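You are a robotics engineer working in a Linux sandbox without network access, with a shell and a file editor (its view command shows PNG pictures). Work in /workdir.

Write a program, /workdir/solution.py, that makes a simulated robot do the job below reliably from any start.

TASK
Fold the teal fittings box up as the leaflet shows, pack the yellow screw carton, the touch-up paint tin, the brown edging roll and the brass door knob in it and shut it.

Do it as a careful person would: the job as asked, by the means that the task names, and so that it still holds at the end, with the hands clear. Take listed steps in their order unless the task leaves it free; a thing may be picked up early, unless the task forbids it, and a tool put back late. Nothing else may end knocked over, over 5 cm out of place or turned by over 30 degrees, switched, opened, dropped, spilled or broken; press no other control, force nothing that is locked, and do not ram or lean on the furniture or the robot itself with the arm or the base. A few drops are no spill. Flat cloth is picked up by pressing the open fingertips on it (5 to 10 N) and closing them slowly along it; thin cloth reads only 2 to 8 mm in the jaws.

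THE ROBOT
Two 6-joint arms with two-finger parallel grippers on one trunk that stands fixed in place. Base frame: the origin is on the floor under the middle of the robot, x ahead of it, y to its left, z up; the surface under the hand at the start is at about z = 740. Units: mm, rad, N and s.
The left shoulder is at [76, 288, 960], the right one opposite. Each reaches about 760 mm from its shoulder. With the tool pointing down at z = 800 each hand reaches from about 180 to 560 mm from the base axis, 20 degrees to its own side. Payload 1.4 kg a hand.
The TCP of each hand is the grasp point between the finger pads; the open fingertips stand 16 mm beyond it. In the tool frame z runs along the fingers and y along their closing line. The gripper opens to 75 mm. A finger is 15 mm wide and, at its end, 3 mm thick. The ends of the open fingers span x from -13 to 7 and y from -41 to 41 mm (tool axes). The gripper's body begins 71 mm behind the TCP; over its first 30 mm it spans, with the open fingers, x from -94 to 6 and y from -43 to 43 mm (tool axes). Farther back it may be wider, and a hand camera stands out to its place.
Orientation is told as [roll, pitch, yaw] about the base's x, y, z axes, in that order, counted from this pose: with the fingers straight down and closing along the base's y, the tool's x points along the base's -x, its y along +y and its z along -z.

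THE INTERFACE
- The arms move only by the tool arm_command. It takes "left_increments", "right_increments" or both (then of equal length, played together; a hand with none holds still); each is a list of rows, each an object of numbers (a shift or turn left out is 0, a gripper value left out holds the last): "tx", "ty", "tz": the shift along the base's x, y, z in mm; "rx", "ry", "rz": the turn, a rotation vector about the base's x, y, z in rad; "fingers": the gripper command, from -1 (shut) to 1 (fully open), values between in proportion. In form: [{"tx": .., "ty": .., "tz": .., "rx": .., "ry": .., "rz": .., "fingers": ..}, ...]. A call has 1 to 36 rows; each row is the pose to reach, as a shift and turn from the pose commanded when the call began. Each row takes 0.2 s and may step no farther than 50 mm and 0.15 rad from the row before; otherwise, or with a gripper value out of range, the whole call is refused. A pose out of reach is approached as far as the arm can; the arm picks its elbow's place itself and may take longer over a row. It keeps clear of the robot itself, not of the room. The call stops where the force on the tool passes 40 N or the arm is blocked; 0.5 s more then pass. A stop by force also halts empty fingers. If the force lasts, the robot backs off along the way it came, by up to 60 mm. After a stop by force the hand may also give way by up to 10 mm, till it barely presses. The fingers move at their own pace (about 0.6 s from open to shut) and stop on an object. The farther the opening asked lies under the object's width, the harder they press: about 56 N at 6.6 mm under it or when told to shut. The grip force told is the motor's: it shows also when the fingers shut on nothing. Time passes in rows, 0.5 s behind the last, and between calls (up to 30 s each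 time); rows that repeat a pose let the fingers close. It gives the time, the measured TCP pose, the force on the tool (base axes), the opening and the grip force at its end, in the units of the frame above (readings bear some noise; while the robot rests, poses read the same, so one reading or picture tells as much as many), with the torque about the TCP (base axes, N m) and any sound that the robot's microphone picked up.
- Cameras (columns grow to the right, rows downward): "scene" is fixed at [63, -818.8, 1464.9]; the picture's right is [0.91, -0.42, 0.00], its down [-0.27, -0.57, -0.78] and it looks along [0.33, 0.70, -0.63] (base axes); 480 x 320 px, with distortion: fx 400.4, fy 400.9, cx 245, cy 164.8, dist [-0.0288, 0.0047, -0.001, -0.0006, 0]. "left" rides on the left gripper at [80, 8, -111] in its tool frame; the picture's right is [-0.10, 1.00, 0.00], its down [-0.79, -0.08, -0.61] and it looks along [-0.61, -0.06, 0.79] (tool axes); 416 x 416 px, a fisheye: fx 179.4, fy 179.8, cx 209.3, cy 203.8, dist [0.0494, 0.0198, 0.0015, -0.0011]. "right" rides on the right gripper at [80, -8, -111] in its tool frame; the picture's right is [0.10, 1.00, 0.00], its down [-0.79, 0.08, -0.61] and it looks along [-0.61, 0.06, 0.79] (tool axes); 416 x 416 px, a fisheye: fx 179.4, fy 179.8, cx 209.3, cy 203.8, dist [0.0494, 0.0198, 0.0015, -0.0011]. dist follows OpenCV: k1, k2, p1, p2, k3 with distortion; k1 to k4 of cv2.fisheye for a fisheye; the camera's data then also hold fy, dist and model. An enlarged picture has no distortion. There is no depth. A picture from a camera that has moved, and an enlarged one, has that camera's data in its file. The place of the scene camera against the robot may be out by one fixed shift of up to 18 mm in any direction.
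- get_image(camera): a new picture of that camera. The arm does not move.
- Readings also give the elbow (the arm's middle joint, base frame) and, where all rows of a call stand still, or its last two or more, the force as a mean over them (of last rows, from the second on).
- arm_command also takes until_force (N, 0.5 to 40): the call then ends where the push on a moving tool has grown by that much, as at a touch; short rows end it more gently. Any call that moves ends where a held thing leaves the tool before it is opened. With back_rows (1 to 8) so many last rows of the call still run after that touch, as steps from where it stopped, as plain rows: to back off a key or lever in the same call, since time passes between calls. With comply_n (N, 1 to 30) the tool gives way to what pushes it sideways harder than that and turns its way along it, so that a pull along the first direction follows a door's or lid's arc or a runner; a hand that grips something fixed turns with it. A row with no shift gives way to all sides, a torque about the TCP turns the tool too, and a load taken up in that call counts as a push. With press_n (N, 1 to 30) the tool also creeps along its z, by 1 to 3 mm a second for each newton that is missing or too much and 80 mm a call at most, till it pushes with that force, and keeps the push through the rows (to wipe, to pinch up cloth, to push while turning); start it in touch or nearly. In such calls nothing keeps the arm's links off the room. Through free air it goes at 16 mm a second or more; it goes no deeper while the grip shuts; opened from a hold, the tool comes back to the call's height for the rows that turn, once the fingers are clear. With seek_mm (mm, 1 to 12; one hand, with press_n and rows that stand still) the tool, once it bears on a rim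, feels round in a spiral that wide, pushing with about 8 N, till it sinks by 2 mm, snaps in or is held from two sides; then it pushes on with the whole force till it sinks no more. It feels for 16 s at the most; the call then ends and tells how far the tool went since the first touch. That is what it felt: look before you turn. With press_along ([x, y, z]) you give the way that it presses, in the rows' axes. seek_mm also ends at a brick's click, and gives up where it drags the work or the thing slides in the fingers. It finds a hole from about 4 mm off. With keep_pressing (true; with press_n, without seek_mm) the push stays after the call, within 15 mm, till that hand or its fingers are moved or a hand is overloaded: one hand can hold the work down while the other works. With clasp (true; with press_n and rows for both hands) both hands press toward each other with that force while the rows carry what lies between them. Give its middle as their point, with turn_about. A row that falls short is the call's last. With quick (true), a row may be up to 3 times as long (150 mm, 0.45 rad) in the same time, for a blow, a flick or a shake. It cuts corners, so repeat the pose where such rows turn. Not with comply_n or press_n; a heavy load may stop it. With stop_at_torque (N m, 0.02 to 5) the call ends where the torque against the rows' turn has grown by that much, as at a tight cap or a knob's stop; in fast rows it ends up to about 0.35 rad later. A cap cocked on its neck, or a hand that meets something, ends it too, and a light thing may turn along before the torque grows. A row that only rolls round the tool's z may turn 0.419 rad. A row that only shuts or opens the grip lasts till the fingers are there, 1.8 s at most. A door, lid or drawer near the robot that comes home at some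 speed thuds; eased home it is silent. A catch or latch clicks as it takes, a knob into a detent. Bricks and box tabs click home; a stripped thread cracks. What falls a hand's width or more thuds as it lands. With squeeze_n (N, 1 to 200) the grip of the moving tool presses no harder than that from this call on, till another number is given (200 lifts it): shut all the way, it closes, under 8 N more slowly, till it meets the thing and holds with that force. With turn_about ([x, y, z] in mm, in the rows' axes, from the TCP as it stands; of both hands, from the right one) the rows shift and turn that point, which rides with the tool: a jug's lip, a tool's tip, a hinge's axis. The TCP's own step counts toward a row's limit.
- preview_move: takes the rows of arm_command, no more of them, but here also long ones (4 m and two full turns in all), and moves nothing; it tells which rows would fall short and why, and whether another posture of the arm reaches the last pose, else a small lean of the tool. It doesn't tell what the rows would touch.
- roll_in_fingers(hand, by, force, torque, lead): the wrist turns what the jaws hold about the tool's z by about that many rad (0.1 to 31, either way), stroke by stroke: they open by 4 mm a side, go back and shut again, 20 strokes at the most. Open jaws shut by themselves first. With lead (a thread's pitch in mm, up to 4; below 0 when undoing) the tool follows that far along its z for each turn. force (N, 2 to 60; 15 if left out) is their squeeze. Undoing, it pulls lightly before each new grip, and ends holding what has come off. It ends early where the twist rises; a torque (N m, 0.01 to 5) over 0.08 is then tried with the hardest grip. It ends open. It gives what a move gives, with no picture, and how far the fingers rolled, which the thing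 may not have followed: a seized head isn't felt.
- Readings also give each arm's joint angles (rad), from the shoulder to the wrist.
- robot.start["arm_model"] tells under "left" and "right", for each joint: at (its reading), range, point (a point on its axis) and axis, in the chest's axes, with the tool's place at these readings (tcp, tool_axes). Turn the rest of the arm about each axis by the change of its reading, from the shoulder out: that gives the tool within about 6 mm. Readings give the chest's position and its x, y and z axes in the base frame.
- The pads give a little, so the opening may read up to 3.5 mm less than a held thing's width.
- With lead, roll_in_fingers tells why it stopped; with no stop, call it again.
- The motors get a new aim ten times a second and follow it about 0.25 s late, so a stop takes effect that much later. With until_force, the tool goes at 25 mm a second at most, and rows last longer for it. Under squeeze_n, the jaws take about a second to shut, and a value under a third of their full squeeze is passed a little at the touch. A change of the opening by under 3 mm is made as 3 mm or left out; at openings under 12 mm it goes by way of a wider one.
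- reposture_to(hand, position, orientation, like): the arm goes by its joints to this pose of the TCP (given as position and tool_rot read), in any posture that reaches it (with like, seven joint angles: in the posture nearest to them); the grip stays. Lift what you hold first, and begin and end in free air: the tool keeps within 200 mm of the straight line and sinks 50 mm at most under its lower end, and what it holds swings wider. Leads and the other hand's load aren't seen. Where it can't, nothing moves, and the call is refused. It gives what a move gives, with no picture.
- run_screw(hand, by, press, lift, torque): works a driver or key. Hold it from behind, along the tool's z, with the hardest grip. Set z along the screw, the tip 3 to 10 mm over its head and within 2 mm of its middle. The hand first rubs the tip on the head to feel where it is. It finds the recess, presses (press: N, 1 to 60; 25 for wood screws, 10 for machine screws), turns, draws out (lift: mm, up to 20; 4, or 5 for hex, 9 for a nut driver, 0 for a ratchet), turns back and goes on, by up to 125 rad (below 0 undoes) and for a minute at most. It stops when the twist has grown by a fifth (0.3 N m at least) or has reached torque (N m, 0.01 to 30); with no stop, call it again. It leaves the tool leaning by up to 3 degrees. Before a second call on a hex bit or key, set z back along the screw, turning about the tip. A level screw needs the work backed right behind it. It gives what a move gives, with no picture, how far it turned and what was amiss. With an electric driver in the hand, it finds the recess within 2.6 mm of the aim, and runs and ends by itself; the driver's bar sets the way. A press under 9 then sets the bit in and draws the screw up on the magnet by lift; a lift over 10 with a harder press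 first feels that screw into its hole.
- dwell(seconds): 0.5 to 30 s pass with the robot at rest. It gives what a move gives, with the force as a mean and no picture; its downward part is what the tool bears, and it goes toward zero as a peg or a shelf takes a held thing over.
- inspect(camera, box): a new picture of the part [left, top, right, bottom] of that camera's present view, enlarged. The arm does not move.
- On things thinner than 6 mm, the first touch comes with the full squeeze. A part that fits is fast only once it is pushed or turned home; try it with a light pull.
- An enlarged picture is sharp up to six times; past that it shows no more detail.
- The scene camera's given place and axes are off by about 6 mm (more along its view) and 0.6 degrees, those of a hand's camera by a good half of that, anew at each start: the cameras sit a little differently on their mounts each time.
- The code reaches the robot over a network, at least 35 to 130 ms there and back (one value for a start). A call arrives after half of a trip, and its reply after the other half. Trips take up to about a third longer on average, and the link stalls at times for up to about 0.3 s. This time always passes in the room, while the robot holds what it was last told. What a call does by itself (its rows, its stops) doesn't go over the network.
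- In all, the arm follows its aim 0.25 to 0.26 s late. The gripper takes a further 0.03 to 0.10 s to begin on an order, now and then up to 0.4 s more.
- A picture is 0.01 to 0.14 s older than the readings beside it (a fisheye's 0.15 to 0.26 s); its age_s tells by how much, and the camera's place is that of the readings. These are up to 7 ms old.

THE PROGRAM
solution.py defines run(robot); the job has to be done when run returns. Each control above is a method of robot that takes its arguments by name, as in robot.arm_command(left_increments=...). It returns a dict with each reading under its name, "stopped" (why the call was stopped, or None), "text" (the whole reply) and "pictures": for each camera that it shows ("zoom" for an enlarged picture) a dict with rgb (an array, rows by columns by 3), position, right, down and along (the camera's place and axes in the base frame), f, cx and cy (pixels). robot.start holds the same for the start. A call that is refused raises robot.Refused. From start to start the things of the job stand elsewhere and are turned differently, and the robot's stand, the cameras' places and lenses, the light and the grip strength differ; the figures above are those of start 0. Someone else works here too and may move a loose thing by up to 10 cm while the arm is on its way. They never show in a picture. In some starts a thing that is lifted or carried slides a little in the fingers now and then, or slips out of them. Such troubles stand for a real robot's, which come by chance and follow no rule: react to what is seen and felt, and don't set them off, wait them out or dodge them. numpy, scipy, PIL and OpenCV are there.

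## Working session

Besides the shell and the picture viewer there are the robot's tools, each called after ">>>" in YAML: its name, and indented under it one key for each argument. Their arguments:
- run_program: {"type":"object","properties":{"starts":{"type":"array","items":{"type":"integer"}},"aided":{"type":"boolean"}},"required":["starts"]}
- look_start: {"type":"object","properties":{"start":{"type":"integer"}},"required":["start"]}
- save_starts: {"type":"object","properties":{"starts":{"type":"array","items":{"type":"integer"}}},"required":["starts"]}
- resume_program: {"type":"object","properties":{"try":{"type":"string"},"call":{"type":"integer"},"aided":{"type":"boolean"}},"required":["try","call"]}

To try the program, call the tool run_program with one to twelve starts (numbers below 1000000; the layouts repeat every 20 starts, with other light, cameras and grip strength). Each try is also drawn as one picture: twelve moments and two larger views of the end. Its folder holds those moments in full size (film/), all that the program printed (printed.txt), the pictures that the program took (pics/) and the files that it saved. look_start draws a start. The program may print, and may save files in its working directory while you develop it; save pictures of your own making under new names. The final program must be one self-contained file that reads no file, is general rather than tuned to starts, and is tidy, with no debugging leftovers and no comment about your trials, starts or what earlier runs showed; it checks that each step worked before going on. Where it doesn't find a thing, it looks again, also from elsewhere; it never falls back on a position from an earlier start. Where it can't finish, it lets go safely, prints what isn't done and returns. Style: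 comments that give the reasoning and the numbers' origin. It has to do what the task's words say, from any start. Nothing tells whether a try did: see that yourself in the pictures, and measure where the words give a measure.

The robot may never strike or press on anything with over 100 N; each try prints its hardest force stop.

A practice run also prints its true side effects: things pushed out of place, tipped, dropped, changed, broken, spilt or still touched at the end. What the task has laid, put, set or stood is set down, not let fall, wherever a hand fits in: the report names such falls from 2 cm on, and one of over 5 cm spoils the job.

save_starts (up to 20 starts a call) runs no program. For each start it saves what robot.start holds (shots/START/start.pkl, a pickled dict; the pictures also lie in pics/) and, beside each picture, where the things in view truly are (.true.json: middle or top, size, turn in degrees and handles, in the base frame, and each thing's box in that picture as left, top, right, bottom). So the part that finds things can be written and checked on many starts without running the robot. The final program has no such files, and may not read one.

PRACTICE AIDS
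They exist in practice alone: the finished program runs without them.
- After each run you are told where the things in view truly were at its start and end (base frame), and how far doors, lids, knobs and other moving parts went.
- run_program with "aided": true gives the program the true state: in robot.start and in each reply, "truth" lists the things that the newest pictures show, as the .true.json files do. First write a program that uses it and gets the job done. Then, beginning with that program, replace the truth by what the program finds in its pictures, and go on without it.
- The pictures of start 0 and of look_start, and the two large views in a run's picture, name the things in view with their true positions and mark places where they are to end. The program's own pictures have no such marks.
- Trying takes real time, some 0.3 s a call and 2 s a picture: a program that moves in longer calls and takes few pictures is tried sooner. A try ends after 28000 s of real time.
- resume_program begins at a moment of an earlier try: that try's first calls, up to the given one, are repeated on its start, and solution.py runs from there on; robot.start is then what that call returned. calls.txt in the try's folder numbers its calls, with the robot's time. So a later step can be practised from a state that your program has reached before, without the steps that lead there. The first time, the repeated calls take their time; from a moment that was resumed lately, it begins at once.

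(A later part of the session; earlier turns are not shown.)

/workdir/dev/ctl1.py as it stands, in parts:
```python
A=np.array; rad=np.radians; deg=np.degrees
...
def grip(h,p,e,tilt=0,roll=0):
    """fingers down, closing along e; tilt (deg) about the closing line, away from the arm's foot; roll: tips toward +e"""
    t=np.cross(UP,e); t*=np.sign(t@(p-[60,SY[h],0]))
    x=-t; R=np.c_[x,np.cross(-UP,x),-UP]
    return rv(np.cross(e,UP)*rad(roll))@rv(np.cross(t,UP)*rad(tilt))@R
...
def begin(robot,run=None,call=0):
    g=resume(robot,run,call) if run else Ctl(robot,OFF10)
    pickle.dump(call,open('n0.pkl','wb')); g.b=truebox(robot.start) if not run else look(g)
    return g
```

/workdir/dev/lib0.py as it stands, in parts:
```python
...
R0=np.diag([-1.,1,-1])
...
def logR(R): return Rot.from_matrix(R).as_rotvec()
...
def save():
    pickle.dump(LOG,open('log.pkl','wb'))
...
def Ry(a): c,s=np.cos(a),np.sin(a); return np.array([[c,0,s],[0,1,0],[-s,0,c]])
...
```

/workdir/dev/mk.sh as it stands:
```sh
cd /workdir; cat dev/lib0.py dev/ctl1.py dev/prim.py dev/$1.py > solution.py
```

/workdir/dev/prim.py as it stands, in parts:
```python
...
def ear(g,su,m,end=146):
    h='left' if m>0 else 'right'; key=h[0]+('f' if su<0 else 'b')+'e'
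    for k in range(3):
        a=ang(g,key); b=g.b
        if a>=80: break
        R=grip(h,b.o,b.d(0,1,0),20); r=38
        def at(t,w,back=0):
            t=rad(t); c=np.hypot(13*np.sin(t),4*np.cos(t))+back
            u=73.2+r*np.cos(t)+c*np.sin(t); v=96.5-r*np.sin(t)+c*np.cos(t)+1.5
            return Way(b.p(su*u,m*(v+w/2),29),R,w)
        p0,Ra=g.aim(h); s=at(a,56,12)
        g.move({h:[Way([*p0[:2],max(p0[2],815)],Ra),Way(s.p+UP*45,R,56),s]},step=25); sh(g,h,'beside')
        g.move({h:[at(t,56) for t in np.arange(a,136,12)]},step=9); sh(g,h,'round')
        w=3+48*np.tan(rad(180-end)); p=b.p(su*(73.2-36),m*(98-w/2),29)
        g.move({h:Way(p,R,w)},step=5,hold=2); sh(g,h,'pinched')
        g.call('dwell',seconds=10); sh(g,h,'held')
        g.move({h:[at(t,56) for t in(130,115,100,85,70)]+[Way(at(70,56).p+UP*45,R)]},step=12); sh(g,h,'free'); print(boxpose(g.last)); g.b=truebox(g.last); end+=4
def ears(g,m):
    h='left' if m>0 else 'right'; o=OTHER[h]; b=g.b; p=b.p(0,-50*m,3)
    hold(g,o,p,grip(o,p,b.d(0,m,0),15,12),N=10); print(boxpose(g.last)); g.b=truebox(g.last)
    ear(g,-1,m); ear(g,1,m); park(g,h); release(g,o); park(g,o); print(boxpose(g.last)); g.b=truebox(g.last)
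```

```bash
cd /workdir; cat dev/vis0.py dev/t7.py dev/dry.py dev/r1.py dev/mont.py; ls start0 start0/pics runs/020_start10 runs/020_start10/film; cat runs/020_start10/printed.txt | tail -40
```

```text
from scipy.ndimage import map_coordinates
HALF=[(-178.7,0),(-178.7,37),(-181.3,38),(-181.3,70),(-178.7,71),(-178.7,91.2),(-133.9,93.5),None,(-133.9,99.5),(-133.9,133),(-116,142.8),(-73.2,142.8),None,(-73.2,144.6),(73.2,144.6),None,(73.2,142.8),(108,142.8),(127.2,132.5),(127.2,100),None,
      (132.3,99.5),(140.4,111.5),(155.3,123.4),(173,131.7),(244,132.3),(259.5,92),None,(268,88),(306,76),(306,0)]
def outline_samples(step=5):
    P=[];N=[]
    for a,b in zip(HALF,HALF[1:]):
        if a is None or b is None: continue
        a,b=np.array(a,float),np.array(b,float);l=np.linalg.norm(b-a)
        if l<8: continue
        t=(b-a)/l
        for s in np.linspace(3,l-3,max(1,int((l-6)/step)+1)):
            for m in(1,-1):
                P.append((a+t*s)*[1,m]);N.append(np.array([-t[1],t[0]])*[1,m])
    return np.c_[np.array(P),np.zeros(len(P))],np.c_[np.array(N),np.zeros(len(P))]
def camframe(c): return np.array(c['position'],float),np.c_[c['right'],c['down'],c['along']]
def withpose(c,p,R): return dict(c,position=p,right=R[:,0],down=R[:,1],along=R[:,2])
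def orth(R):
    U,_,V=np.linalg.svd(R);return U@V
def tealness(rgb):
    f=rgb.astype(np.float32); return f[...,1]-f[...,0]
def fit_cam(c,box,its=(14,10,6,4,3,3),dbg=False):
    """camera pose against the flat blank at box=(x,y,angle)"""
    P,N=outline_samples(); B=Rz(box[2]); P=P@B.T+[box[0],box[1],743.0]; N=N@B.T
    T=tealness(c['rgb']); rgb=c['rgb'].astype(np.float32); Br=rgb.sum(2)
    p,R=camframe(c);R=orth(R); p0,Rr=p.copy(),R.copy(); H,W=T.shape
    for w in its:
        cc=withpose(c,p,R)
        Q=P.copy(); Q[:,2]-=1.1*(((p-P)*N).sum(1)>0)
        x=project(cc,Q); t=project(cc,Q+np.cross([0,0,1],N))-x; n=np.c_[t[:,1],-t[:,0]]; n/=np.linalg.norm(n,axis=1)[:,None]+1e-9
        n*=np.sign(((project(cc,Q+N)-x)*n).sum(1))[:,None]
        s=np.arange(-w-2.5,w+2.51,0.25); X=x[:,None]+s[None,:,None]*n[:,None]
        pr=map_coordinates(T,[X[...,1],X[...,0]],order=1,mode='constant')
        k=10; ins,out=pr[:,:-2*k],pr[:,2*k:]
        score=(pr[:,k-4:-k-4]-pr[:,k+4:-k+4])*((ins>25)&(out<-15))
        i=score.argmax(1); ar=np.arange(len(i)); ok=score[ar,i]>25
        win=np.stack([pr[ar,i+j] for j in range(2*k+1)],1); hi,lo=win[:,:2].mean(1),win[:,-2:].mean(1)
        fr=((win-lo[:,None])/(hi-lo+1e-6)[:,None]).mean(1)
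        d=s[i+k]+(fr-0.5)*(2*k+1)*0.25
        J=np.zeros((len(x),6))
        for j in range(6):
            e=np.zeros(6);e[j]=1 if j<3 else 0.003
            J[:,j]=((project(withpose(c,p+e[:3],rv(e[3:])@R),Q)-x)*n).sum(1)/e[j]
        dx=np.zeros(6); Pr=np.diag([1/15**2]*3+[1/0.08**2]*3); e0=np.r_[p-p0,logR(R@Rr.T)]
        for _ in range(8):
            r=d-J@dx; wt=ok/(1+(r/max(0.4,w/6))**2)/0.5**2
            Hs=J.T@(J*wt[:,None])+Pr
            dx=np.linalg.solve(Hs,J.T@(wt*d)-Pr@e0)
        p=p+dx[:3];R=rv(dx[3:])@R
    r=d-J@dx
    return p,R,dict(n=ok.sum(),rms=np.sqrt(np.median(r[ok]**2)) if ok.any() else 9,cov=np.linalg.inv(Hs),x=x,d=d,nn=n,ok=ok,r=r,P=P,N=N,scale=((project(cc,Q+N)-x)*n).sum(1))
import sys,json;sys.path.insert(0,'dev')
from lib0 import *
from scipy.optimize import least_squares
np.set_printoptions(precision=1)
D=pickle.load(open('dev/D.pkl','rb'))
def grav(h,q):
    p,R,P,A=chain(h,q)
    pts=[(P[1]+P[2])/2,(P[2]+P[3])/2,P[3]*0.3+P[4]*0.7,P[4],p+R@[-44,0,-100]]
    ms=[1.24,0.85,0.46,0.35,0.7];first=[1,2,3,4,5]
    return np.array([sum(m*np.cross(x-P[j],[0,0,-9.81])@A[j] for x,m,f in zip(pts,ms,first) if f>=j) for j in range(6)])/1000
def model(d,x,mode):
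    q=d['q']+x[:6]/1000; k=15
    tau=grav(d['h'],d['q'])
    if 'g' in mode: q=q+np.r_[0,x[k:k+5]]*tau/1000;k+=5
    if 'b' in mode: q=q+x[k:k+6]*np.sign(d['dq'])/1000;k+=6
    if 's' in mode: q=q+np.r_[0,0,0,x[k:k+3]]*np.tanh(tau/0.05)/1000;k+=3
    if 'c' in mode: q=q+x[k:k+6]*(d['q']-[.5,.6,1.6,.8,1.57,0])/1000;k+=6
    p,R=fk(d['h'],q)
    pc=p+R@(d['mp']+x[6:9]);Rc=R@rv(x[9:12]/1000)@d['mR']
    B=Rz(x[14]/1000); o=np.array([400,0,0])
    return B@(pc-o)+o+[x[12],x[13],0],B@Rc
for run in('006_start6','006_start10'):
 for h in SY:
  S=[d for d in D if d['run']==run and d['h']==h and d['n']>60]
  for mode in('','g','b','s','c','gb','gs','gc'):
    n=15+5*('g' in mode)+6*('b' in mode)+3*('s' in mode)+6*('c' in mode)
    sd=np.r_[[50]*6,[2]*3,[6]*3,.3,.3,5,[30]*(n-15)]
    def res(x,raw=False):
        o=[]
        for d in S:
            p,R=model(d,x,mode);e=np.r_[p-d['p'],logR(R@d['R'].T)]
            if raw: 
                t=fk(h,d['q'])[1]@-d['mp']; o.append(np.r_[e[:3]+np.cross(e[3:],t),e[3:]*57.3])
            else: o.append(np.linalg.cholesky(np.linalg.inv(d['cov']+np.diag([.3**2]*3+[.001**2]*3))).T@e)
        return np.array(o) if raw else np.r_[np.concatenate(o),x/sd]
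    f=least_squares(res,np.zeros(n),max_nfev=8)
    print(run[4:],h,mode.ljust(2),'cost %.0f'%(2*f.cost),'rms',np.round(res(f.x,True).std(0),2).tolist(),'off',f.x[:6].round(),'mnt',f.x[6:9],f.x[15:])
"""dry run of solution.py on an ideal robot: python3 dev/dry.py START|RUNDIR:CALL"""
import sys,pickle,json,runpy,io,contextlib,os,numpy as np
sys.path.insert(0,'dev')
from lib0 import *
a=sys.argv[1]
if ':' in a:
    d,i=a.split(':'); L=pickle.load(open(f'runs/{d}/log.pkl','rb')); st=dict(L[0][2]); 
    for e in L[:int(i)+1]:
        if 'left_position' in e[2]: st.update({k:v for k,v in e[2].items() if k!='pictures'})
else:
    st=pickle.load(open(f'shots/{a}/start.pkl','rb'))
    st['truth']=json.load(open(f'shots/{a}/pics/000_scene.true.json'))['things']
class Fake:
    class Refused(Exception): pass
    def __init__(s): s.start=st; s.s=dict(st,text='',stopped=None); s.c={h:(np.array(st[h+'_position']),rpy(st[h+'_tool_rot'])) for h in SY}; s.n=0
    def rep(s):
        s.n+=1
        for h in SY:
            s.s[h+'_position']=list(s.c[h][0]); s.s[h+'_tool_rot']=list(Rot.from_matrix(s.c[h][1]@R0).as_euler('xyz'))
        return dict(s.s)
    def reposture_to(s,hand,position,orientation,**k): s.c[hand]=(np.array(position,float),rpy(orientation)); return s.rep()
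    def arm_command(s,**k):
        for h in SY:
            rows=k.get(h+'_increments')
            if not rows: continue
            assert len(rows)<=36
            p0,Ra=s.c[h]; pp,Rp=p0,Ra
            for r in rows:
                p=p0+[r.get('t'+x,0) for x in 'xyz']; R=rv([r.get('r'+x,0) for x in 'xyz'])@Ra
                if np.linalg.norm(p-pp)>50 or np.linalg.norm(logR(R@Rp.T))>0.15: print('STEP too long',s.n,h,file=sys.stderr)
                if margin(h,p,R)<0: print('CMD out of reach',s.n,h,p,ik(h,p,R),file=sys.stderr)
                pp,Rp=p,R
            s.c[h]=(p,R); s.s['t']+=0.2*len(rows)
        return s.rep()
    def __getattr__(s,n): return lambda **k: s.rep()
f=Fake()
src=os.path.abspath('solution.py'); os.chdir('/tmp')
with contextlib.redirect_stdout(io.StringIO()): runpy.run_path(src)['run'](f)
print('dry ok',f.n,'calls',round(f.s['t']),'s')
exec(open('dev/lib0.py').read());exec(open('dev/ctl1.py').read())
def mg(h,p,R): return margin(h,p-R@TIP,R)
def fold(h,hinge,e,r,tilt,th):
    return min(mg(h,hinge+r*(e*np.cos(rad(t))+UP*np.sin(rad(t))),grip(h,hinge,e,tilt,t-90)) for t in th)
for name,h,u,v,e in(('L side','left',0,96.5,(0,1,0)),('L side','right',0,96.5,(0,1,0)),('L wing','left',200,92,(0,1,0))):
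  for x in(280,340,380,420):
    b=Box(x,0,0)
    print(name,h,x,[round(float(fold(h,b.p(u,v,1.5),b.d(*e),35,tilt,range(50,151,10))),2) for tilt in range(0,70,10)])
for a in (45,70,90):
  for c in((300,-70),(350,-100),(380,-150)):
    b=Box(*c,rad(a))
    print('flap',a,c,[round(float(fold('left',b.p(268,0,1.5),b.d(1,0,0),26,tilt,range(50,151,10))),2) for tilt in range(0,70,10)])
import sys,glob,cv2,numpy as np
run=sorted(glob.glob('runs/*'))[-1] if sys.argv[1]=='-' else sys.argv[1]
pat=sys.argv[2] if len(sys.argv)>2 else 'zoom'
fs=[f for f in sorted(glob.glob(run+'/pics/*.png')) if any(p in f for p in pat.split(',')) and '/000_' not in f]
sl=eval('slice('+sys.argv[3]+')') if len(sys.argv)>3 else slice(None)
fs=fs[sl]
cols=int(sys.argv[4]) if len(sys.argv)>4 else min(3,len(fs))
ims=[]
for f in fs:
    im=cv2.imread(f)
    if im.shape[0]!=320 and any('zoom' in x and cv2.imread(x).shape[0]==320 for x in fs): im=np.hstack([cv2.resize(im,(320,320)),np.zeros((320,160,3),np.uint8)])
    cv2.putText(im,f.split('/')[-1][:-4],(4,16),0,0.5,(0,255,255),1);ims.append(im)
while len(ims)%cols: ims.append(ims[0]*0)
cv2.imwrite('dev/a.png',np.vstack([np.hstack(ims[i:i+cols]) for i in range(0,len(ims),cols)]))
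runs/020_start10:
calls.txt
film
film.png
log.pkl
n0.pkl
pics
printed.txt
solution.py

runs/020_start10/film:
00_0s.png
01_11s.png
02_31s.png
03_42s.png
04_55s.png
05_76s.png
06_88s.png
07_111s.png
08_124s.png
09_140s.png
10_174s.png
11_189s.png

start0:
pics

start0/pics:
000_left.json
000_left.png
000_right.json
000_right.png
000_scene.json
000_scene.png
71 beside l [  0.  141.6  13.4] [  0.1 141.5  13.2] F [ 0.2 -0.3 -0.3] w26 ls17 llw1 rfe-1 rs85
72 under l [ -0.  127.6  13.4] [ -1.2 128.1  12.6] F [ 0.4 -0.4 -0. ] w26 ls17 llw1 rfe-1 rs85
73 gripped l [ -0.  120.2  29.7] [  3.  117.6  35.6] F [ 0.3 -0.9 -2.7] w2 ls45 llw1 rfe-1 rs84
74 95 tool 93 l [-0.  93.3 38.2] [ 2.1 88.7 40.2] F [-0.7  0.8  1.6] w2 ls92 rs84 rfe-1 llw1
75 55 tool 55 l [  0.  117.6  31.7] [  0.  117.5  31.5] F [-0.1  0.1  0.3] w2 ls54 llw1 rfe-1 rs84
76 free l [  0.  149.2  76.7] [  0.3 149.   76.8] F [0.  0.1 0.4] w24 ls45 rfe-1 rs84 llw1
([392.0, -7.0, 742.0], -90.0, 0)
80 over l [  0.  115.   17.1] [ -1.1 114.9  15.1] F [ 0.1 -0.1 -0.2] w27 ls45 llw1 rfe-1 rs84
81 gripped l [  0.  111.9  19.9] [  0.5 110.6  21.5] F [-0.   0.3  0.2] w2 ls49 bw-1 llw1 rfe-1 rs84
82 70 tool 69 l [  0.  104.7  24.1] [ -1.  104.2  25. ] F [ 1.  -0.6 -1.7] w2 ls69 fw1 bw-1 rs84 llw1 rfe-1
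([399.0, -1.0, 743.0], -91.0, 1)
87 146 tool 145 l [ 0.  76.6 14.9] [ 5.2 72.2 27.6] F [ 0.3 -0.3  0.2] w2 ls140 lfe-6 lbe-5 rs84 rfe-1 rbe-1
88 held l [ 0.  76.6 14.9] [ 4.  72.7 24.7] F [ 0.3 -0.   0.2] w2 ls143 lfe-14 lbe-14 fw1 bw-1 rs84 rfe-1 rbe-1
89 88 tool 89 l [-0.  97.3 25.5] [  0.7 100.9  25.9] F [ 0.1 -0.1  0.3] w2 ls89 lfe-1 lbe-1 fw1 bw-1 rs84 llw1 rfe-1
90 free l [-0.  99.3 80.5] [  1.3 101.5  82.8] F [-0.3  0.2  0.8] w24 ls85 lfe-1 lbe-1 fw1 rs84 rfe-1 llw1
([399.0, 1.0, 742.0], -91.0, 0)
sides done 91
([399.0, 1.0, 741.0], -91.0, 0)
   !! 94 ["left hand out of reach, approached as far as the arm can: row 10 (row 10: the arm would meet the robot's body; short by 13.0 mm and 0.0 rad)"]
Traceback (most recent call last):
  File "solution.py", line 364, in run
    ears(g,1); ears(g,-1); print('ears done',g.n)
    ~~~~^^^^^
  File "solution.py", line 355, in ears
    ear(g,-1,m); ear(g,1,m); park(g,h); release(g,o); park(g,o); print(boxpose(g.last)); g.b=truebox(g.last)
    ~~~^^^^^^^^
  File "solution.py", line 346, in ear
    g.move({h:[Way([*p0[:2],max(p0[2],815)],Ra),Way(s.p+UP*45,R,56),s]},step=25); sh(g,h,'beside')
    ~~~~~~^^^^^^^^^^^^^^^^^^^^^^^^^^^^^^^^^^^^^^^^^^^^^^^^^^^^^^^^^^^^^^^^^^^^^^
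  File "solution.py", line 162, in move
    return s.send(rows,**kw)
           ~~~~~~^^^^^^^^^^^
  File "solution.py", line 177, in send
    if r['stopped'] or 'out of reach' in r['text']: raise Exception('stopped')
                                                    ^^^^^^^^^^^^^^^^^^^^^^^^^^
Exception: stopped
```

View /workdir/start0/pics/000_scene.png

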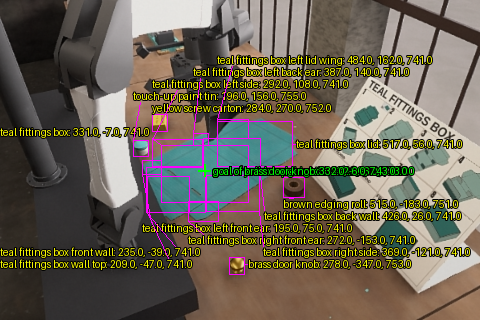

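View /workdir/runs/020_start10/film.png

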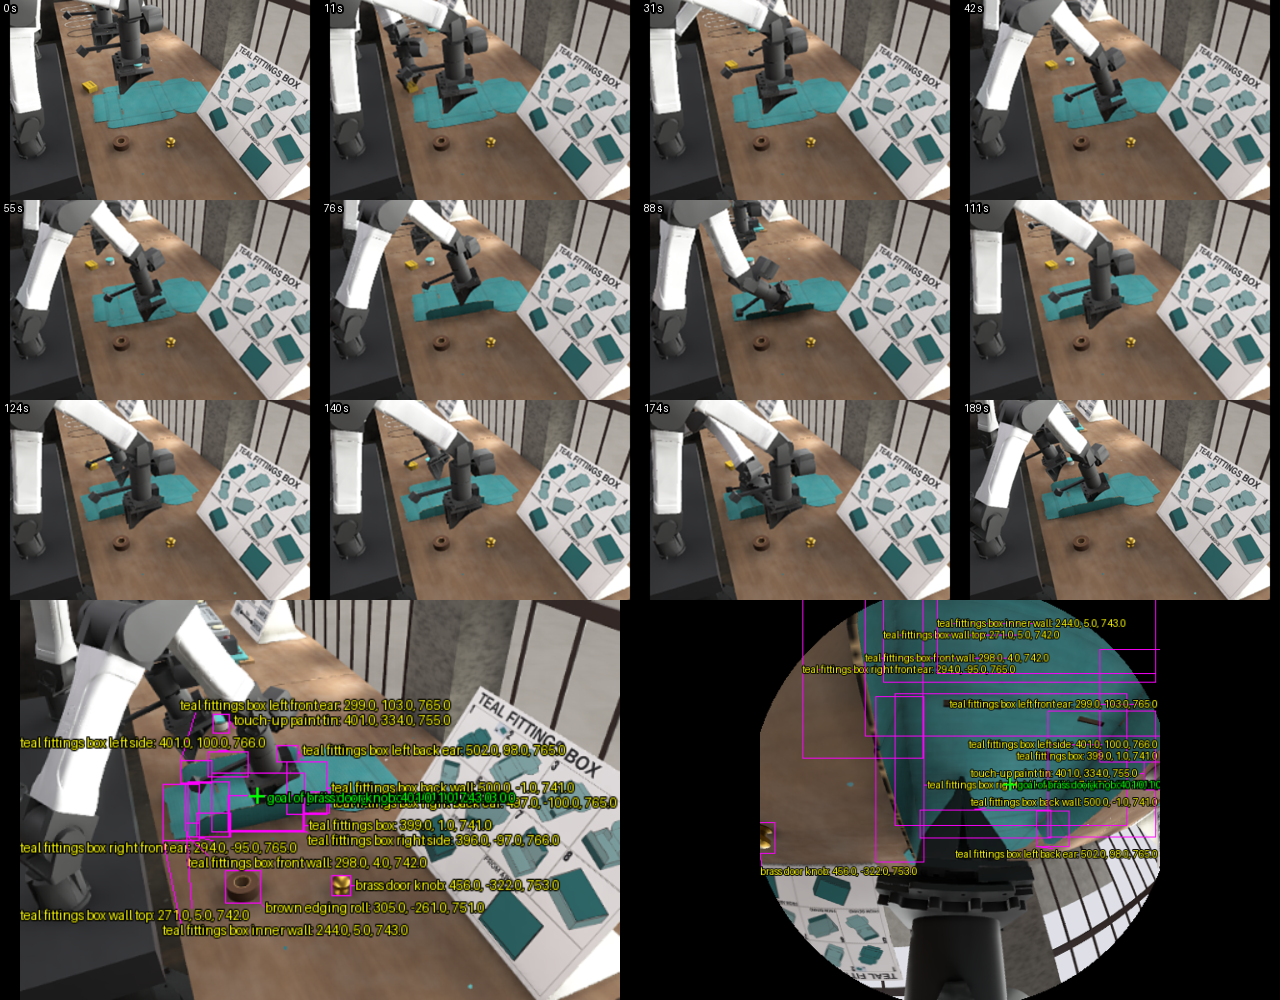

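```bash
cd /workdir; ls runs/*/pics | grep -i zoom | head; grep -l zoom runs/*/calls.txt; tail -5 runs/020_start10/calls.txt | cut -c1-200
```

```text
001_zoom.json
001_zoom.png
002_zoom.json
002_zoom.png
003_zoom.json
003_zoom.png
004_zoom.json
004_zoom.png
005_zoom.json
005_zoom.png
90 179.1 s arm_command
91 181.5 s arm_command
92 183.9 s arm_command
93 186.2 s arm_command
94 188.8 s arm_command
```

```bash
cd /workdir; ls runs/002_start1/pics runs/003_start2/pics runs/004_start5/pics | head -60; cat shots/10/pics/000_scene.true.json | python3 -c "
import json,sys
d=json.load(sys.stdin)
for k,v in d.items():
    if k!='things': print(k,v)
for t in d['things']: print(t)
"
```

```text
runs/002_start1/pics:
000_left.json
000_left.png
000_right.json
000_right.png
000_scene.json
000_scene.png

runs/003_start2/pics:
000_left.json
000_left.png
000_right.json
000_right.png
000_scene.json
000_scene.png
001_zoom.json
001_zoom.png
002_zoom.json
002_zoom.png
003_zoom.json
003_zoom.png
004_zoom.json
004_zoom.png
005_zoom.json
005_zoom.png
006_zoom.json
006_zoom.png

runs/004_start5/pics:
000_left.json
000_left.png
000_right.json
000_right.png
000_scene.json
000_scene.png
002_zoom.json
002_zoom.png
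005_right.json
005_right.png
007_right.json
007_right.png
009_right.json
009_right.png
012_right.json
012_right.png
014_right.json
014_right.png
017_right.json
017_right.png
019_right.json
019_right.png
021_right.json
021_right.png
024_right.json
024_right.png
028_left.json
028_left.png
030_left.json
030_left.png
032_left.json
time_s 0.0
{'name': 'teal fittings box', 'centre': [431.0, -42.0, 741.0], 'size': [193.0, 153.0, 3.0], 'yaw': -97.0, 'tilt': 0, 'foot_top_z': [740.0, 743.0], 'box': [170, 138, 242, 191]}
{'name': 'yellow screw carton', 'centre': [265.0, 130.0, 752.0], 'size': [62.0, 42.0, 24.0], 'yaw': -71.0, 'tilt': 0, 'foot_top_z': [740.0, 764.0], 'box': [115, 129, 141, 150]}
{'name': 'teal fittings box inside', 'top': [432.0, -42.0, 743.0], 'size': [166.0, 116.0], 'yaw': -97.0}
{'name': 'touch-up paint tin', 'centre': [520.0, 223.0, 755.0], 'size': [42.0, 42.0, 30.0], 'yaw': 151.0, 'tilt': 0, 'foot_top_z': [740.0, 770.0], 'box': [198, 101, 212, 111]}
{'name': 'brown edging roll', 'centre': [305.0, -261.0, 751.0], 'size': [54.0, 54.0, 22.0], 'yaw': -140.0, 'tilt': 0, 'foot_top_z': [740.0, 762.0], 'box': [164, 216, 192, 242]}
{'name': 'brass door knob', 'centre': [456.0, -322.0, 753.0], 'size': [32.0, 32.0, 26.0], 'yaw': -138.0, 'tilt': 0, 'foot_top_z': [740.0, 766.0], 'box': [249, 220, 264, 236]}
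{'name': 'teal fittings box left front ear', 'centre': [345.0, 91.0, 742.0], 'handles': [[321.0, 84.0, 742.0]], 'moves': 'turns', 'axis': [0.13, 0.99, 0.0], 'pivot': [374.0, 88.0, 741.0], 'now': 0.0, 'shut_open': [90.0, 0.0], 'box': [148, 137, 171, 150]}
{'name': 'teal fittings box right front ear', 'centre': [314.0, -149.0, 741.0], 'handles': [[292.0, -141.0, 741.0]], 'moves': 'turns', 'axis': [0.13, 0.99, 0.0], 'pivot': [343.0, -153.0, 741.0], 'now': -0.0, 'shut_open': [90.0, 0.0], 'box': [155, 191, 183, 206]}
{'name': 'teal fittings box right side', 'centre': [415.0, -162.0, 741.0], 'moves': 'turns', 'axis': [-0.99, 0.13, 0.0], 'pivot': [418.0, -138.0, 741.0], 'now': 0.0, 'shut_open': [90.0, 0.0], 'box': [181, 180, 247, 203]}
{'name': 'teal fittings box wall top', 'centre': [304.0, -26.0, 741.0], 'moves': 'turns', 'axis': [0.13, 0.99, 0.0], 'pivot': [307.0, -26.0, 741.0], 'now': -0.0, 'shut_open': [90.0, 0.0], 'box': [150, 150, 158, 194]}
{'name': 'teal fittings box inner wall', 'centre': [277.0, -22.0, 741.0], 'handles': [[261.0, -20.0, 741.0]], 'moves': 'turns', 'axis': [0.13, 0.99, 0.0], 'pivot': [300.0, -25.0, 741.0], 'now': -0.0, 'shut_open': [90.0, 0.0], 'box': [132, 150, 156, 196]}
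{'name': 'teal fittings box front wall', 'centre': [331.0, -29.0, 741.0], 'moves': 'turns', 'axis': [0.13, 0.99, 0.0], 'pivot': [355.0, -32.0, 741.0], 'now': -0.0, 'shut_open': [90.0, 0.0], 'box': [152, 146, 179, 194]}
{'name': 'teal fittings box left side', 'centre': [446.0, 78.0, 741.0], 'moves': 'turns', 'axis': [0.99, -0.13, 0.0], 'pivot': [443.0, 54.0, 741.0], 'now': 0.0, 'shut_open': [90.0, 0.0], 'box': [169, 130, 223, 146]}
{'name': 'teal fittings box right back ear', 'centre': [515.0, -174.0, 742.0], 'handles': [[536.0, -173.0, 742.0]], 'moves': 'turns', 'axis': [-0.13, -0.99, 0.0], 'pivot': [488.0, -172.0, 741.0], 'now': 0.0, 'shut_open': [90.0, 0.0], 'box': [242, 176, 267, 192]}
{'name': 'teal fittings box left back ear', 'centre': [545.0, 65.0, 741.0], 'handles': [[565.0, 52.0, 741.0]], 'moves': 'turns', 'axis': [-0.13, -0.99, 0.0], 'pivot': [519.0, 69.0, 741.0], 'now': 0.0, 'shut_open': [90.0, 0.0], 'box': [220, 129, 242, 138]}
{'name': 'teal fittings box back wall', 'centre': [531.0, -55.0, 741.0], 'moves': 'turns', 'axis': [-0.13, -0.99, 0.0], 'pivot': [507.0, -52.0, 741.0], 'now': -0.0, 'shut_open': [90.0, 0.0], 'box': [225, 136, 262, 180]}
```

```bash
cd /workdir; python3 dev/mont.py runs/003_start2 zoom 0,99 3; python3 -c "
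import cv2;print(cv2.imread('dev/a.png').shape)"
```

```text
(640, 1440, 3)
```

View /workdir/dev/a.png

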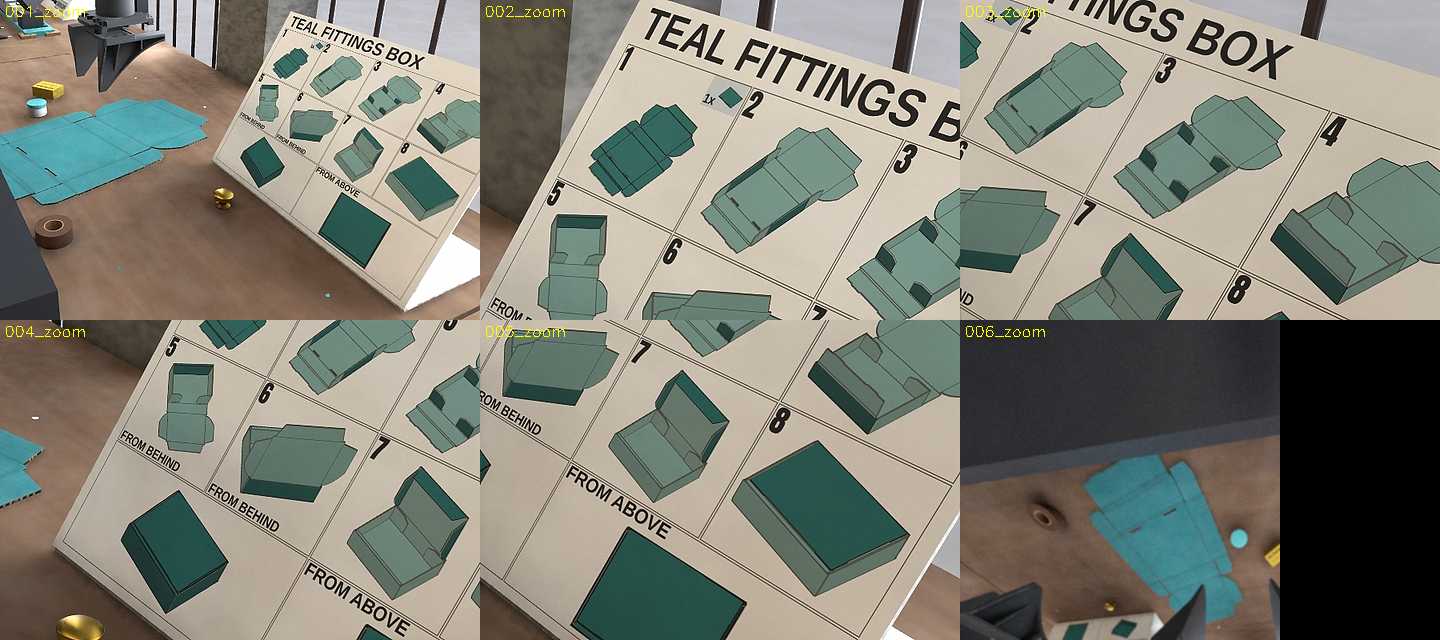

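```bash
cd /workdir; python3 - <<'E'
s=open('dev/prim.py').read()
s=s.replace("R=grip(h,b.o,b.d(0,1,0),20); r=38","R=grip(h,b.o,b.d(0,1,0),20 if su>0 else 0); r=38")
open('dev/prim.py','w').write(s)
E
cat > dev/e7.py <<'E'
import re
def pv(g,h,poses):
    L=[dict(zip(('tx','ty','tz','rx','ry','rz'),map(float,[*(p-g.cmd[h][0]),*logR(R@g.cmd[h][1].T)]))) for p,R in poses]
    return g.r.preview_move(**{h+'_increments':L})['text']
def run(robot):
    try:
        g=begin(robot,'020_start10',91)
        first=True
        for y in(200,100,0):
          for tilt in(-30,-15,0,20,40):
            o=[]
            for z in(750,800,860):
                R=Ry(-rad(tilt))@R0
                t=pv(g,'left',[(A([400,y,z+0.]),R),(A([140,y,z+0.]),R)])
                if first: print(t); first=False
                m=re.findall(r'row (\d): ([^;]*); short by ([\d.]+)',t)
                o.append([(a,b[-12:],round(140+float(c))) for a,b,c in m])
            print(y,tilt,o)
        ears(g,1); ears(g,-1); print('ears done',g.n)
    finally: save()
E
sh dev/mk.sh e7
```

```text
(no output)
```

>>> resume_program:
  try: "runs/020_start10"
  call: 91
  aided: true

```text
start 10: the program ran to its end; ended at 463 s after 116 calls; force stops 0; side effects: none; picture: runs/021_start10/film.png
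truly, at the start (base frame, mm): teal fittings box middle [431.0, -42.0, 741.0], turned -97.0 degrees; yellow screw carton middle [265.0, 130.0, 752.0], turned -71.0 degrees; teal fittings box inside top [432.0, -42.0, 743.0], turned -97.0 degrees; touch-up paint tin middle [520.0, 223.0, 755.0], turned 151.0 degrees; brown edging roll middle [305.0, -261.0, 751.0], turned -140.0 degrees; brass door knob middle [456.0, -322.0, 753.0], turned -138.0 degrees; teal fittings box left front ear middle [345.0, 91.0, 742.0], turned to 0.0 degrees (shut 90.0, open 0.0); teal fittings box right front ear middle [314.0, -149.0, 741.0], turned to -0.0 degrees (shut 90.0, open 0.0); teal fittings box right side middle [415.0, -162.0, 741.0], turned to 0.0 degrees (shut 90.0, open 0.0); teal fittings box wall top middle [304.0, -26.0, 741.0], turned to -0.0 degrees (shut 90.0, open 0.0); teal fittings box inner wall middle [277.0, -22.0, 741.0], turned to -0.0 degrees (shut 90.0, open 0.0); teal fittings box front wall middle [331.0, -29.0, 741.0], turned to -0.0 degrees (shut 90.0, open 0.0); teal fittings box left side middle [446.0, 78.0, 741.0], turned to 0.0 degrees (shut 90.0, open 0.0); teal fittings box right back ear middle [515.0, -174.0, 742.0], turned to 0.0 degrees (shut 90.0, open 0.0); teal fittings box left back ear middle [545.0, 65.0, 741.0], turned to 0.0 degrees (shut 90.0, open 0.0); teal fittings box back wall middle [531.0, -55.0, 741.0], turned to -0.0 degrees (shut 90.0, open 0.0)
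truly, at the end (base frame, mm): teal fittings box middle [405.0, 1.0, 741.0], turned -90.0 degrees; yellow screw carton middle [306.0, 335.0, 752.0], turned -72.0 degrees; teal fittings box inside top [407.0, 1.0, 743.0], turned -90.0 degrees; touch-up paint tin middle [401.0, 334.0, 755.0], turned 150.0 degrees; brown edging roll middle [305.0, -261.0, 751.0], turned -140.0 degrees; brass door knob middle [456.0, -322.0, 753.0], turned -138.0 degrees; teal fittings box left front ear middle [303.0, 101.0, 765.0], turned to -1.0 degrees (shut 90.0, open 0.0); teal fittings box right front ear middle [302.0, -98.0, 765.0], turned to -1.3 degrees (shut 90.0, open 0.0); teal fittings box left side middle [406.0, 100.0, 766.0], turned to 84.6 degrees (shut 90.0, open 0.0); teal fittings box right side middle [404.0, -98.0, 766.0], turned to 84.9 degrees (shut 90.0, open 0.0); teal fittings box left back ear middle [506.0, 99.0, 765.0], turned to 0.7 degrees (shut 90.0, open 0.0); teal fittings box right back ear middle [504.0, -98.0, 765.0], turned to 1.0 degrees (shut 90.0, open 0.0); teal fittings box front wall middle [304.0, 1.0, 742.0], turned to 0.5 degrees (shut 90.0, open 0.0); teal fittings box wall top middle [277.0, 2.0, 742.0], turned to -0.1 degrees (shut 90.0, open 0.0); teal fittings box inner wall middle [250.0, 2.0, 742.0], turned to 0.8 degrees (shut 90.0, open 0.0); teal fittings box left lid wing middle [605.0, 110.0, 742.0], turned to 0.8 degrees (shut 90.0, open 0.0)
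truly, parts that move: teal fittings box left front ear turns from 90 (shut) to 0 (open) degrees: 0 at the start, -13.7 to 4.8 on the way, -1 at the end; teal fittings box right front ear turns from 90 (shut) to 0 (open) degrees: -0 at the start, -14.4 to 5.6 on the way, -1.3 at the end; teal fittings box right side turns from 90 (shut) to 0 (open) degrees: 0 at the start, 0 to 143 on the way, 84.9 at the end; teal fittings box wall top turns from 90 (shut) to 0 (open) degrees: -0 at the start, -0.3 to 0.2 on the way, -0.1 at the end; teal fittings box inner wall turns from 90 (shut) to 0 (open) degrees: -0 at the start, -0 to 0.9 on the way, 0.8 at the end; teal fittings box front wall turns from 90 (shut) to 0 (open) degrees: -0 at the start, -0.8 to 1 on the way, 0.5 at the end; teal fittings box left side turns from 90 (shut) to 0 (open) degrees: 0 at the start, 0 to 142.6 on the way, 84.6 at the end; teal fittings box right back ear turns from 90 (shut) to 0 (open) degrees: 0 at the start, -14.7 to 9.3 on the way, 1 at the end
 -92.0, 0)
140 beside r [-111.5 -141.3   29. ] [-112.5 -146.2   29.4] F [0.  0.9 0.2] w56 ls85 rfe1 lbe1 lfe-1 rs85 iw1 rbe-1
141 round r [-54.5 -91.5  29. ] [ -86.6 -116.6   31.1] F [ 5.8  5.  -4.6] w55 rfe6 ls85 rs111 lbe1 lfe-1 fw-1 iw1 rbe-1
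142 pinched r [-37.2 -84.8  29. ] [ -56.2 -101.7   28.8] F [ 3.5  3.4 -2.6] w26 ls85 rfe1 rs113 lbe1 lfe-1 iw1 rbe-1
143 held r [-37.2 -84.8  29. ] [ -55.2 -101.4   28.8] F [ 3.3  3.3 -2.4] w26 ls85 rfe1 rs113 lbe1 lfe-1 iw1 rbe-1
144 free r [-97.7 -94.5  74. ] [-94.6 -99.6  74.2] F [-0.6  1.1 -0.4] w56 ls85 rfe1 lbe1 lfe-1 rs85 iw1 rbe-1
([402.0, 0.0, 741.0], -92.0, 0)
145 beside r [ 110.9 -142.7   29. ] [ 109.7 -143.1   28.7] F [0.1 0.1 0. ] w56 ls85 rbe-1 lbe1 rlw1 lfe-1 rs85 iw1
146 round r [ 55.9 -90.7  29. ] [  84.7 -111.1   37.8] F [-6.3  3.   1.4] w56 ls85 rbe9 rs109 lbe1 lfe-1 bw-2 rlw1 iw1
147 pinched r [ 37.2 -80.3  29. ] [ 66.2 -98.8  38.2] F [-6.1  2.9  1. ] w35 ls85 rbe8 rs114 lbe1 lfe-1 bw-2 fw1 rlw1 iw1
148 held r [ 37.2 -80.3  29. ] [ 56.9 -89.5  36.4] F [-3.8  1.4 -0.4] w35 ls85 rbe1 rs127 lbe1 lfe-1 rlw1 rfe1
149 free r [ 97.7 -94.5  74. ] [ 98.6 -96.7  74.2] F [-0.1  0.4 -0.1] w56 ls85 rbe1 lbe1 lfe-1 rs85 rlw1 iw1
([403.0, 0.0, 741.0], -91.0, 0)
150 beside r [ 111.5 -141.3   29. ] [ 110.5 -142.2   28.8] F [0.  0.1 0.3] w56 ls85 rbe1 rlw1 lbe1 lfe-1 rs85 iw1
151 round r [ 54.5 -91.5  29. ] [  83.9 -112.3   38.1] F [-6.5  3.1  1.4] w56 ls85 rbe9 rs108 lbe1 lfe-1 bw-2 rlw1 iw1
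152 pinched r [ 37.2 -82.6  29. ] [  64.8 -100.9   37.3] F [-5.9  2.8  0.9] w31 ls85 rbe9 rs109 lbe1 lfe-1 bw-1 rlw1 iw1
153 held r [ 37.2 -82.6  29. ] [ 61.9 -98.1  36.6] F [-5.   2.4  0.1] w31 ls85 rbe5 rs113 lbe1 lfe-1 bw-1 rlw1 rfe-1
154 free r [ 97.7 -94.5  74. ] [ 97.9 -97.4  73.3] F [ 0.   0.5 -0.3] w55 ls85 rbe2 lbe1 lfe-1 rs85 rlw1 iw1
([404.0, 1.0, 741.0], -91.0, 0)
155 beside r [ 111.7 -140.7   29. ] [ 111.1 -142.1   28.9] F [-0.8  0.   1.7] w55 ls85 rbe2 rlw1 lbe1 lfe-1 rs85 iw1
156 round r [ 53.8 -91.9  29. ] [  84.2 -111.8   38.3] F [-6.6  3.   1.2] w55 ls85 rbe9 rs108 lbe1 lfe-1 bw-2 rlw1 iw1
157 pinched r [ 37.2 -84.8  29. ] [  62.7 -101.3   36.4] F [-6.2  2.2  1.8] w26 ls85 rbe9 rs105 lbe1 lfe-1 bw-1 rlw1 rfe-1
158 held r [ 37.2 -84.8  29. ] [  61.3 -100.8   36. ] F [-5.8  2.1  1.6] w26 ls85 rbe6 rs106 lbe1 lfe-1 rlw1 rfe-1
159 free r [ 97.7 -94.5  74. ] [ 98.9 -97.4  72.7] F [-0.3  0.5  0.2] w55 ls85 rbe1 lbe1 rs85 lfe-1 rlw1 iw1
([405.0, 1.0, 741.0], -90.0, 0)
([405.0, 1.0, 741.0], -90.0, 0)
ears done 162
```

```bash
cd /workdir; head -60 runs/021_start10/printed.txt | cut -c1-260; cat runs/021_start10/calls.txt | sed -n '88,100p'; tail -2 runs/021_start10/calls.txt
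```

```text
left hand would fall short: row 2 (row 2: the arm would meet the robot's body; short by 5.0 mm and 0.0 rad; no clear posture reaches the last pose from here; it does with the tool turned by [-0.157, 0.192, 0.087] rad about the base axes)
200 -30 [[('2', "robot's body", 145)], [('2', "robot's body", 174)], [('1', 'he shoulder)', 158)]]
200 -15 [[('2', "robot's body", 159)], [('2', "robot's body", 173)], [('2', "robot's body", 175)]]
200 0 [[('2', "robot's body", 256)], [('2', "robot's body", 171)], [('2', "robot's body", 171)]]
200 20 [[('2', "robot's body", 303)], [('2', "robot's body", 231)], [('2', "robot's body", 171)]]
200 40 [[('2', "robot's body", 319)], [('2', "robot's body", 322)], [('2', "robot's body", 242)]]
100 -30 [[('1', 'he shoulder)', 153)], [('1', 'he shoulder)', 165)], [('1', 'he shoulder)', 184)]]
100 -15 [[('2', "robot's body", 159)], [('2', "robot's body", 173)], [('2', "robot's body", 174)]]
100 0 [[('2', "robot's body", 255)], [('2', "robot's body", 171)], [('2', "robot's body", 171)]]
100 20 [[('2', "robot's body", 302)], [('2', "robot's body", 193)], [('2', "robot's body", 170)]]
100 40 [[('2', "robot's body", 319)], [('2', "robot's body", 322)], [('2', "robot's body", 171)]]
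0 -30 [[('1', 'he shoulder)', 201)], [('1', 'he shoulder)', 211)], [('1', 'he shoulder)', 232)]]
0 -15 [[('2', "robot's body", 159)], [('1', 'he shoulder)', 149)], [('1', 'he shoulder)', 173)]]
0 0 [[('2', "robot's body", 255)], [('2', "robot's body", 171)], [('2', "robot's body", 171)]]
0 20 [[('2', "robot's body", 302)], [('2', "robot's body", 193)], [('2', "robot's body", 170)]]
0 40 [[('2', "robot's body", 317)], [('2', "robot's body", 321)], [('2', "robot's body", 171)]]
([399.0, 1.0, 741.0], -91.0, 0)
95 beside l [-110.9  142.7   29. ] [-111.   142.8   27.7] F [0.4 0.8 1.7] w56 rs84 lfe-1 rfe-1 fw1 rbe-1 ls85 lbe-1
96 round l [-55.9  90.7  29. ] [-89.5 119.4  31.2] F [ 6.6 -5.3 -6.1] w56 lfe5 rs84 ls113 rfe-1 fw-1 rbe-1 iw1 lbe-1
97 pinched l [-37.2  80.3  29. ] [-67.6 108.2  30.6] F [ 6.1 -5.2 -5.9] w35 rs84 lfe4 ls115 rfe-1 rbe-1 iw1 lbe-1
98 held l [-37.2  80.3  29. ] [-62.4 105.5  29.5] F [ 5.2 -4.7 -5. ] w35 rs84 lfe1 ls120 rfe-1 rbe-1 iw1 lbe-1
99 free l [-97.7  94.5  74. ] [-93.2  99.6  74.1] F [-0.5 -0.5  0.6] w56 rs84 lfe2 rfe-1 ls85 rbe-1 iw1 lbe-1
([400.0, 1.0, 741.0], -92.0, 0)
100 beside l [-111.7  140.7   29. ] [-111.9  144.5   25.7] F [0.  0.3 4.4] w56 rs84 lfe2 rfe-1 rbe-1 ls85 iw1 lbe-1
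101 round l [-53.8  91.9  29. ] [-86.8 118.7  31.4] F [ 6.6 -4.9 -5.9] w55 rs84 lfe5 ls112 rfe-1 fw-1 rbe-1 iw1 lbe-1
102 pinched l [-37.2  82.6  29. ] [-55.5 100.4  30. ] F [ 4.1 -3.3 -3.7] w31 rs84 lfe1 ls123 rfe-1 rbe-1 iw1 lbe-1
103 held l [-37.2  82.6  29. ] [-54.4  99.9  30.1] F [ 4.  -3.2 -4.1] w31 rs84 lfe1 ls123 rfe-1 rbe-1 iw1 lbe-1
104 free l [-97.7  94.5  74. ] [-93.8  99.   74.8] F [-0.3 -0.4  0.6] w56 rs84 lfe2 rfe-1 ls85 rbe-1 iw1 lbe-1
([401.0, 1.0, 741.0], -92.0, 0)
105 beside l [-111.7  140.7   29. ] [-108.5  142.9   27.1] F [-0.1  0.1  0.5] w56 rs84 lfe2 rfe-1 rbe-1 ls85 iw1 lbe-1
106 round l [-53.8  91.9  29. ] [-86.3 118.8  31.3] F [ 6.5 -5.  -6.1] w55 rs84 lfe5 ls112 rfe-1 fw-1 rbe-1 iw1 lbe-1
107 pinched l [-37.2  84.8  29. ] [-55.8 103.1  29.3] F [ 4.1 -3.3 -3.4] w26 rs84 lfe1 ls115 rfe-1 rbe-1 iw1 lbe-1
108 held l [-37.2  84.8  29. ] [-54.3 102.8  29.4] F [ 3.9 -3.3 -3.8] w26 rs84 lfe1 ls115 rfe-1 rbe-1 iw1 lbe-1
109 free l [-97.7  94.5  74. ] [-93.4  98.1  73.9] F [-0.5 -0.   1.9] w56 rs84 lfe1 rfe-1 ls85 rbe-1 iw1 lbe-1
([402.0, 1.0, 741.0], -92.0, 0)
110 beside l [110.9 142.7  29. ] [113.5 148.4  30.6] F [-0.4 -0.4  0.7] w56 rs84 lbe-1 llw1 rfe-1 rbe-1 ls85 iw1
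111 round l [55.9 90.7 29. ] [ 91.2 112.8  41.7] F [-7.5 -2.7  2.5] w55 rs84 lbe11 ls108 rfe-1 fw1 rbe-1 bw-2 llw1 iw1
112 pinched l [37.2 80.3 29. ] [ 73.9 102.3  43.1] F [-7.3 -2.9  1.6] w35 rs84 lbe10 ls111 rfe-1 fw1 rbe-1 bw-2 llw1 iw1
113 held l [37.2 80.3 29. ] [ 72.8 101.6  42.9] F [-7.3 -2.7  1.5] w35 rs84 lbe8 ls113 rfe-1 fw1 rbe-1 bw-2 llw1 iw1
114 free l [97.7 94.5 74. ] [99.8 99.8 73.9] F [ 0.1 -0.4  0.2] w56 rs84 lbe2 rfe-1 rbe-1 ls85 llw1 iw1
([401.0, 0.0, 741.0], -92.0, 0)
115 beside l [111.7 140.7  29. ] [113.3 145.8  29.6] F [-0.5 -0.2  1.3] w56 rs84 lbe2 llw1 rfe-1 rbe-1 ls85 iw1
116 round l [53.8 91.9 29. ] [ 88.2 113.9  41.9] F [-6.9 -2.8  1.4] w56 rs84 lbe10 ls109 rfe-1 fw1 rbe-1 bw-2 llw1 iw1
117 pinched l [37.2 82.6 29. ] [ 74.1 102.9  42.8] F [-7.7 -2.5  2.1] w31 rs84 lbe10 ls109 rfe-1 fw1 rbe-1 bw-2 llw1 iw1
118 held l [37.2 82.6 29. ] [ 67.8 100.3  41.4] F [-5.5 -2.3  0.2] w31 rs84 lbe5 ls114 rfe-1 fw1 rbe-1 bw-1 llw1 iw1
119 free l [97.7 94.5 74. ] [99.7 99.5 74.1] F [ 0.2 -0.4 -0.1] w56 rs84 lbe1 rfe-1 fw1 ls85 rbe-1 llw1 iw1
([402.0, 0.0, 741.0], -92.0, 0)
120 beside l [111.5 141.3  29. ] [114.8 145.1  31.7] F [-0.6 -0.   0.9] w56 rs84 lbe1 llw1 rfe-1 fw1 rbe-1 ls85 iw1
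121 round l [54.5 91.5 29. ] [ 90.1 112.7  42.2] F [-7.8 -2.5  2.5] w55 rs84 lbe11 ls108 rfe-1 fw1 rbe-1 bw-2 llw1 iw1
122 pinched l [37.2 84.8 29. ] [ 77.3 102.5  43.1] F [-8.8 -1.9  2.7] w26 rs84 lbe10 ls106 rfe-1 fw1 rbe-1 bw-1 llw1 iw1
123 held l [37.2 84.8 29. ] [ 76.1 101.2  43.2] F [-8.4 -1.7  2.1] w26 rs84 lbe9 ls108 rfe-1 fw1 rbe-1 bw-2 llw1 iw1
124 free l [97.7 94.5 74. ] [100.5  98.7  76.4] F [ 0.2 -0.3 -0.2] w56 rs84 lbe1 rfe-1 fw1 rbe-1 ls85 llw1 iw1
([400.0, 0.0, 741.0], -92.0, 0)
([400.0, 0.0, 741.0], -92.0, 0)
([400.0, 0.0, 741.0], -92.0, 0)
130 beside r [-110.9 -142.7   29. ] [-114.8 -144.    27. ] F [ 0.4 -0.4  4.1] w56 ls85 rfe-1 lbe1 lfe-1 fw1 rs84 iw1 rbe-1
131 round r [-55.9 -90.7  29. ] [ -87.3 -116.6   30.8] F [ 5.6  5.1 -5.2] w56 rfe5 ls85 rs111 lbe1 lfe-1 fw-1 iw1 rbe-1
132 pinched r [-37.2 -80.3  29. ] [ -66.5 -106.7   29.8] F [ 5.3  5.3 -5.2] w35 ls85 rfe4 rs111 lbe1 lfe-1 iw1 rbe-1
133 held r [-37.2 -80.3  29. ] [ -63.1 -104.9   29.5] F [ 4.7  5.  -5.4] w35 ls85 rfe3 rs114 lbe1 lfe-1 iw1 rbe-1
134 free r [-97.7 -94.5  74. ] [-95.4 -99.4  73.4] F [-0.6  0.9  0.9] w56 ls85 rfe1 lbe1 lfe-1 rs85 iw1 rbe-1
88 174.3 s dwell
89 177.1 s arm_command
90 179.1 s arm_command
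91 181.5 s arm_command
92 181.6 s get_image
93 181.7 s preview_move
94 181.9 s preview_move
95 182.0 s preview_move
96 182.1 s preview_move
97 182.3 s preview_move
98 182.4 s preview_move
99 182.6 s preview_move
100 182.7 s preview_move
206 460.8 s arm_command
207 463.2 s arm_command
```

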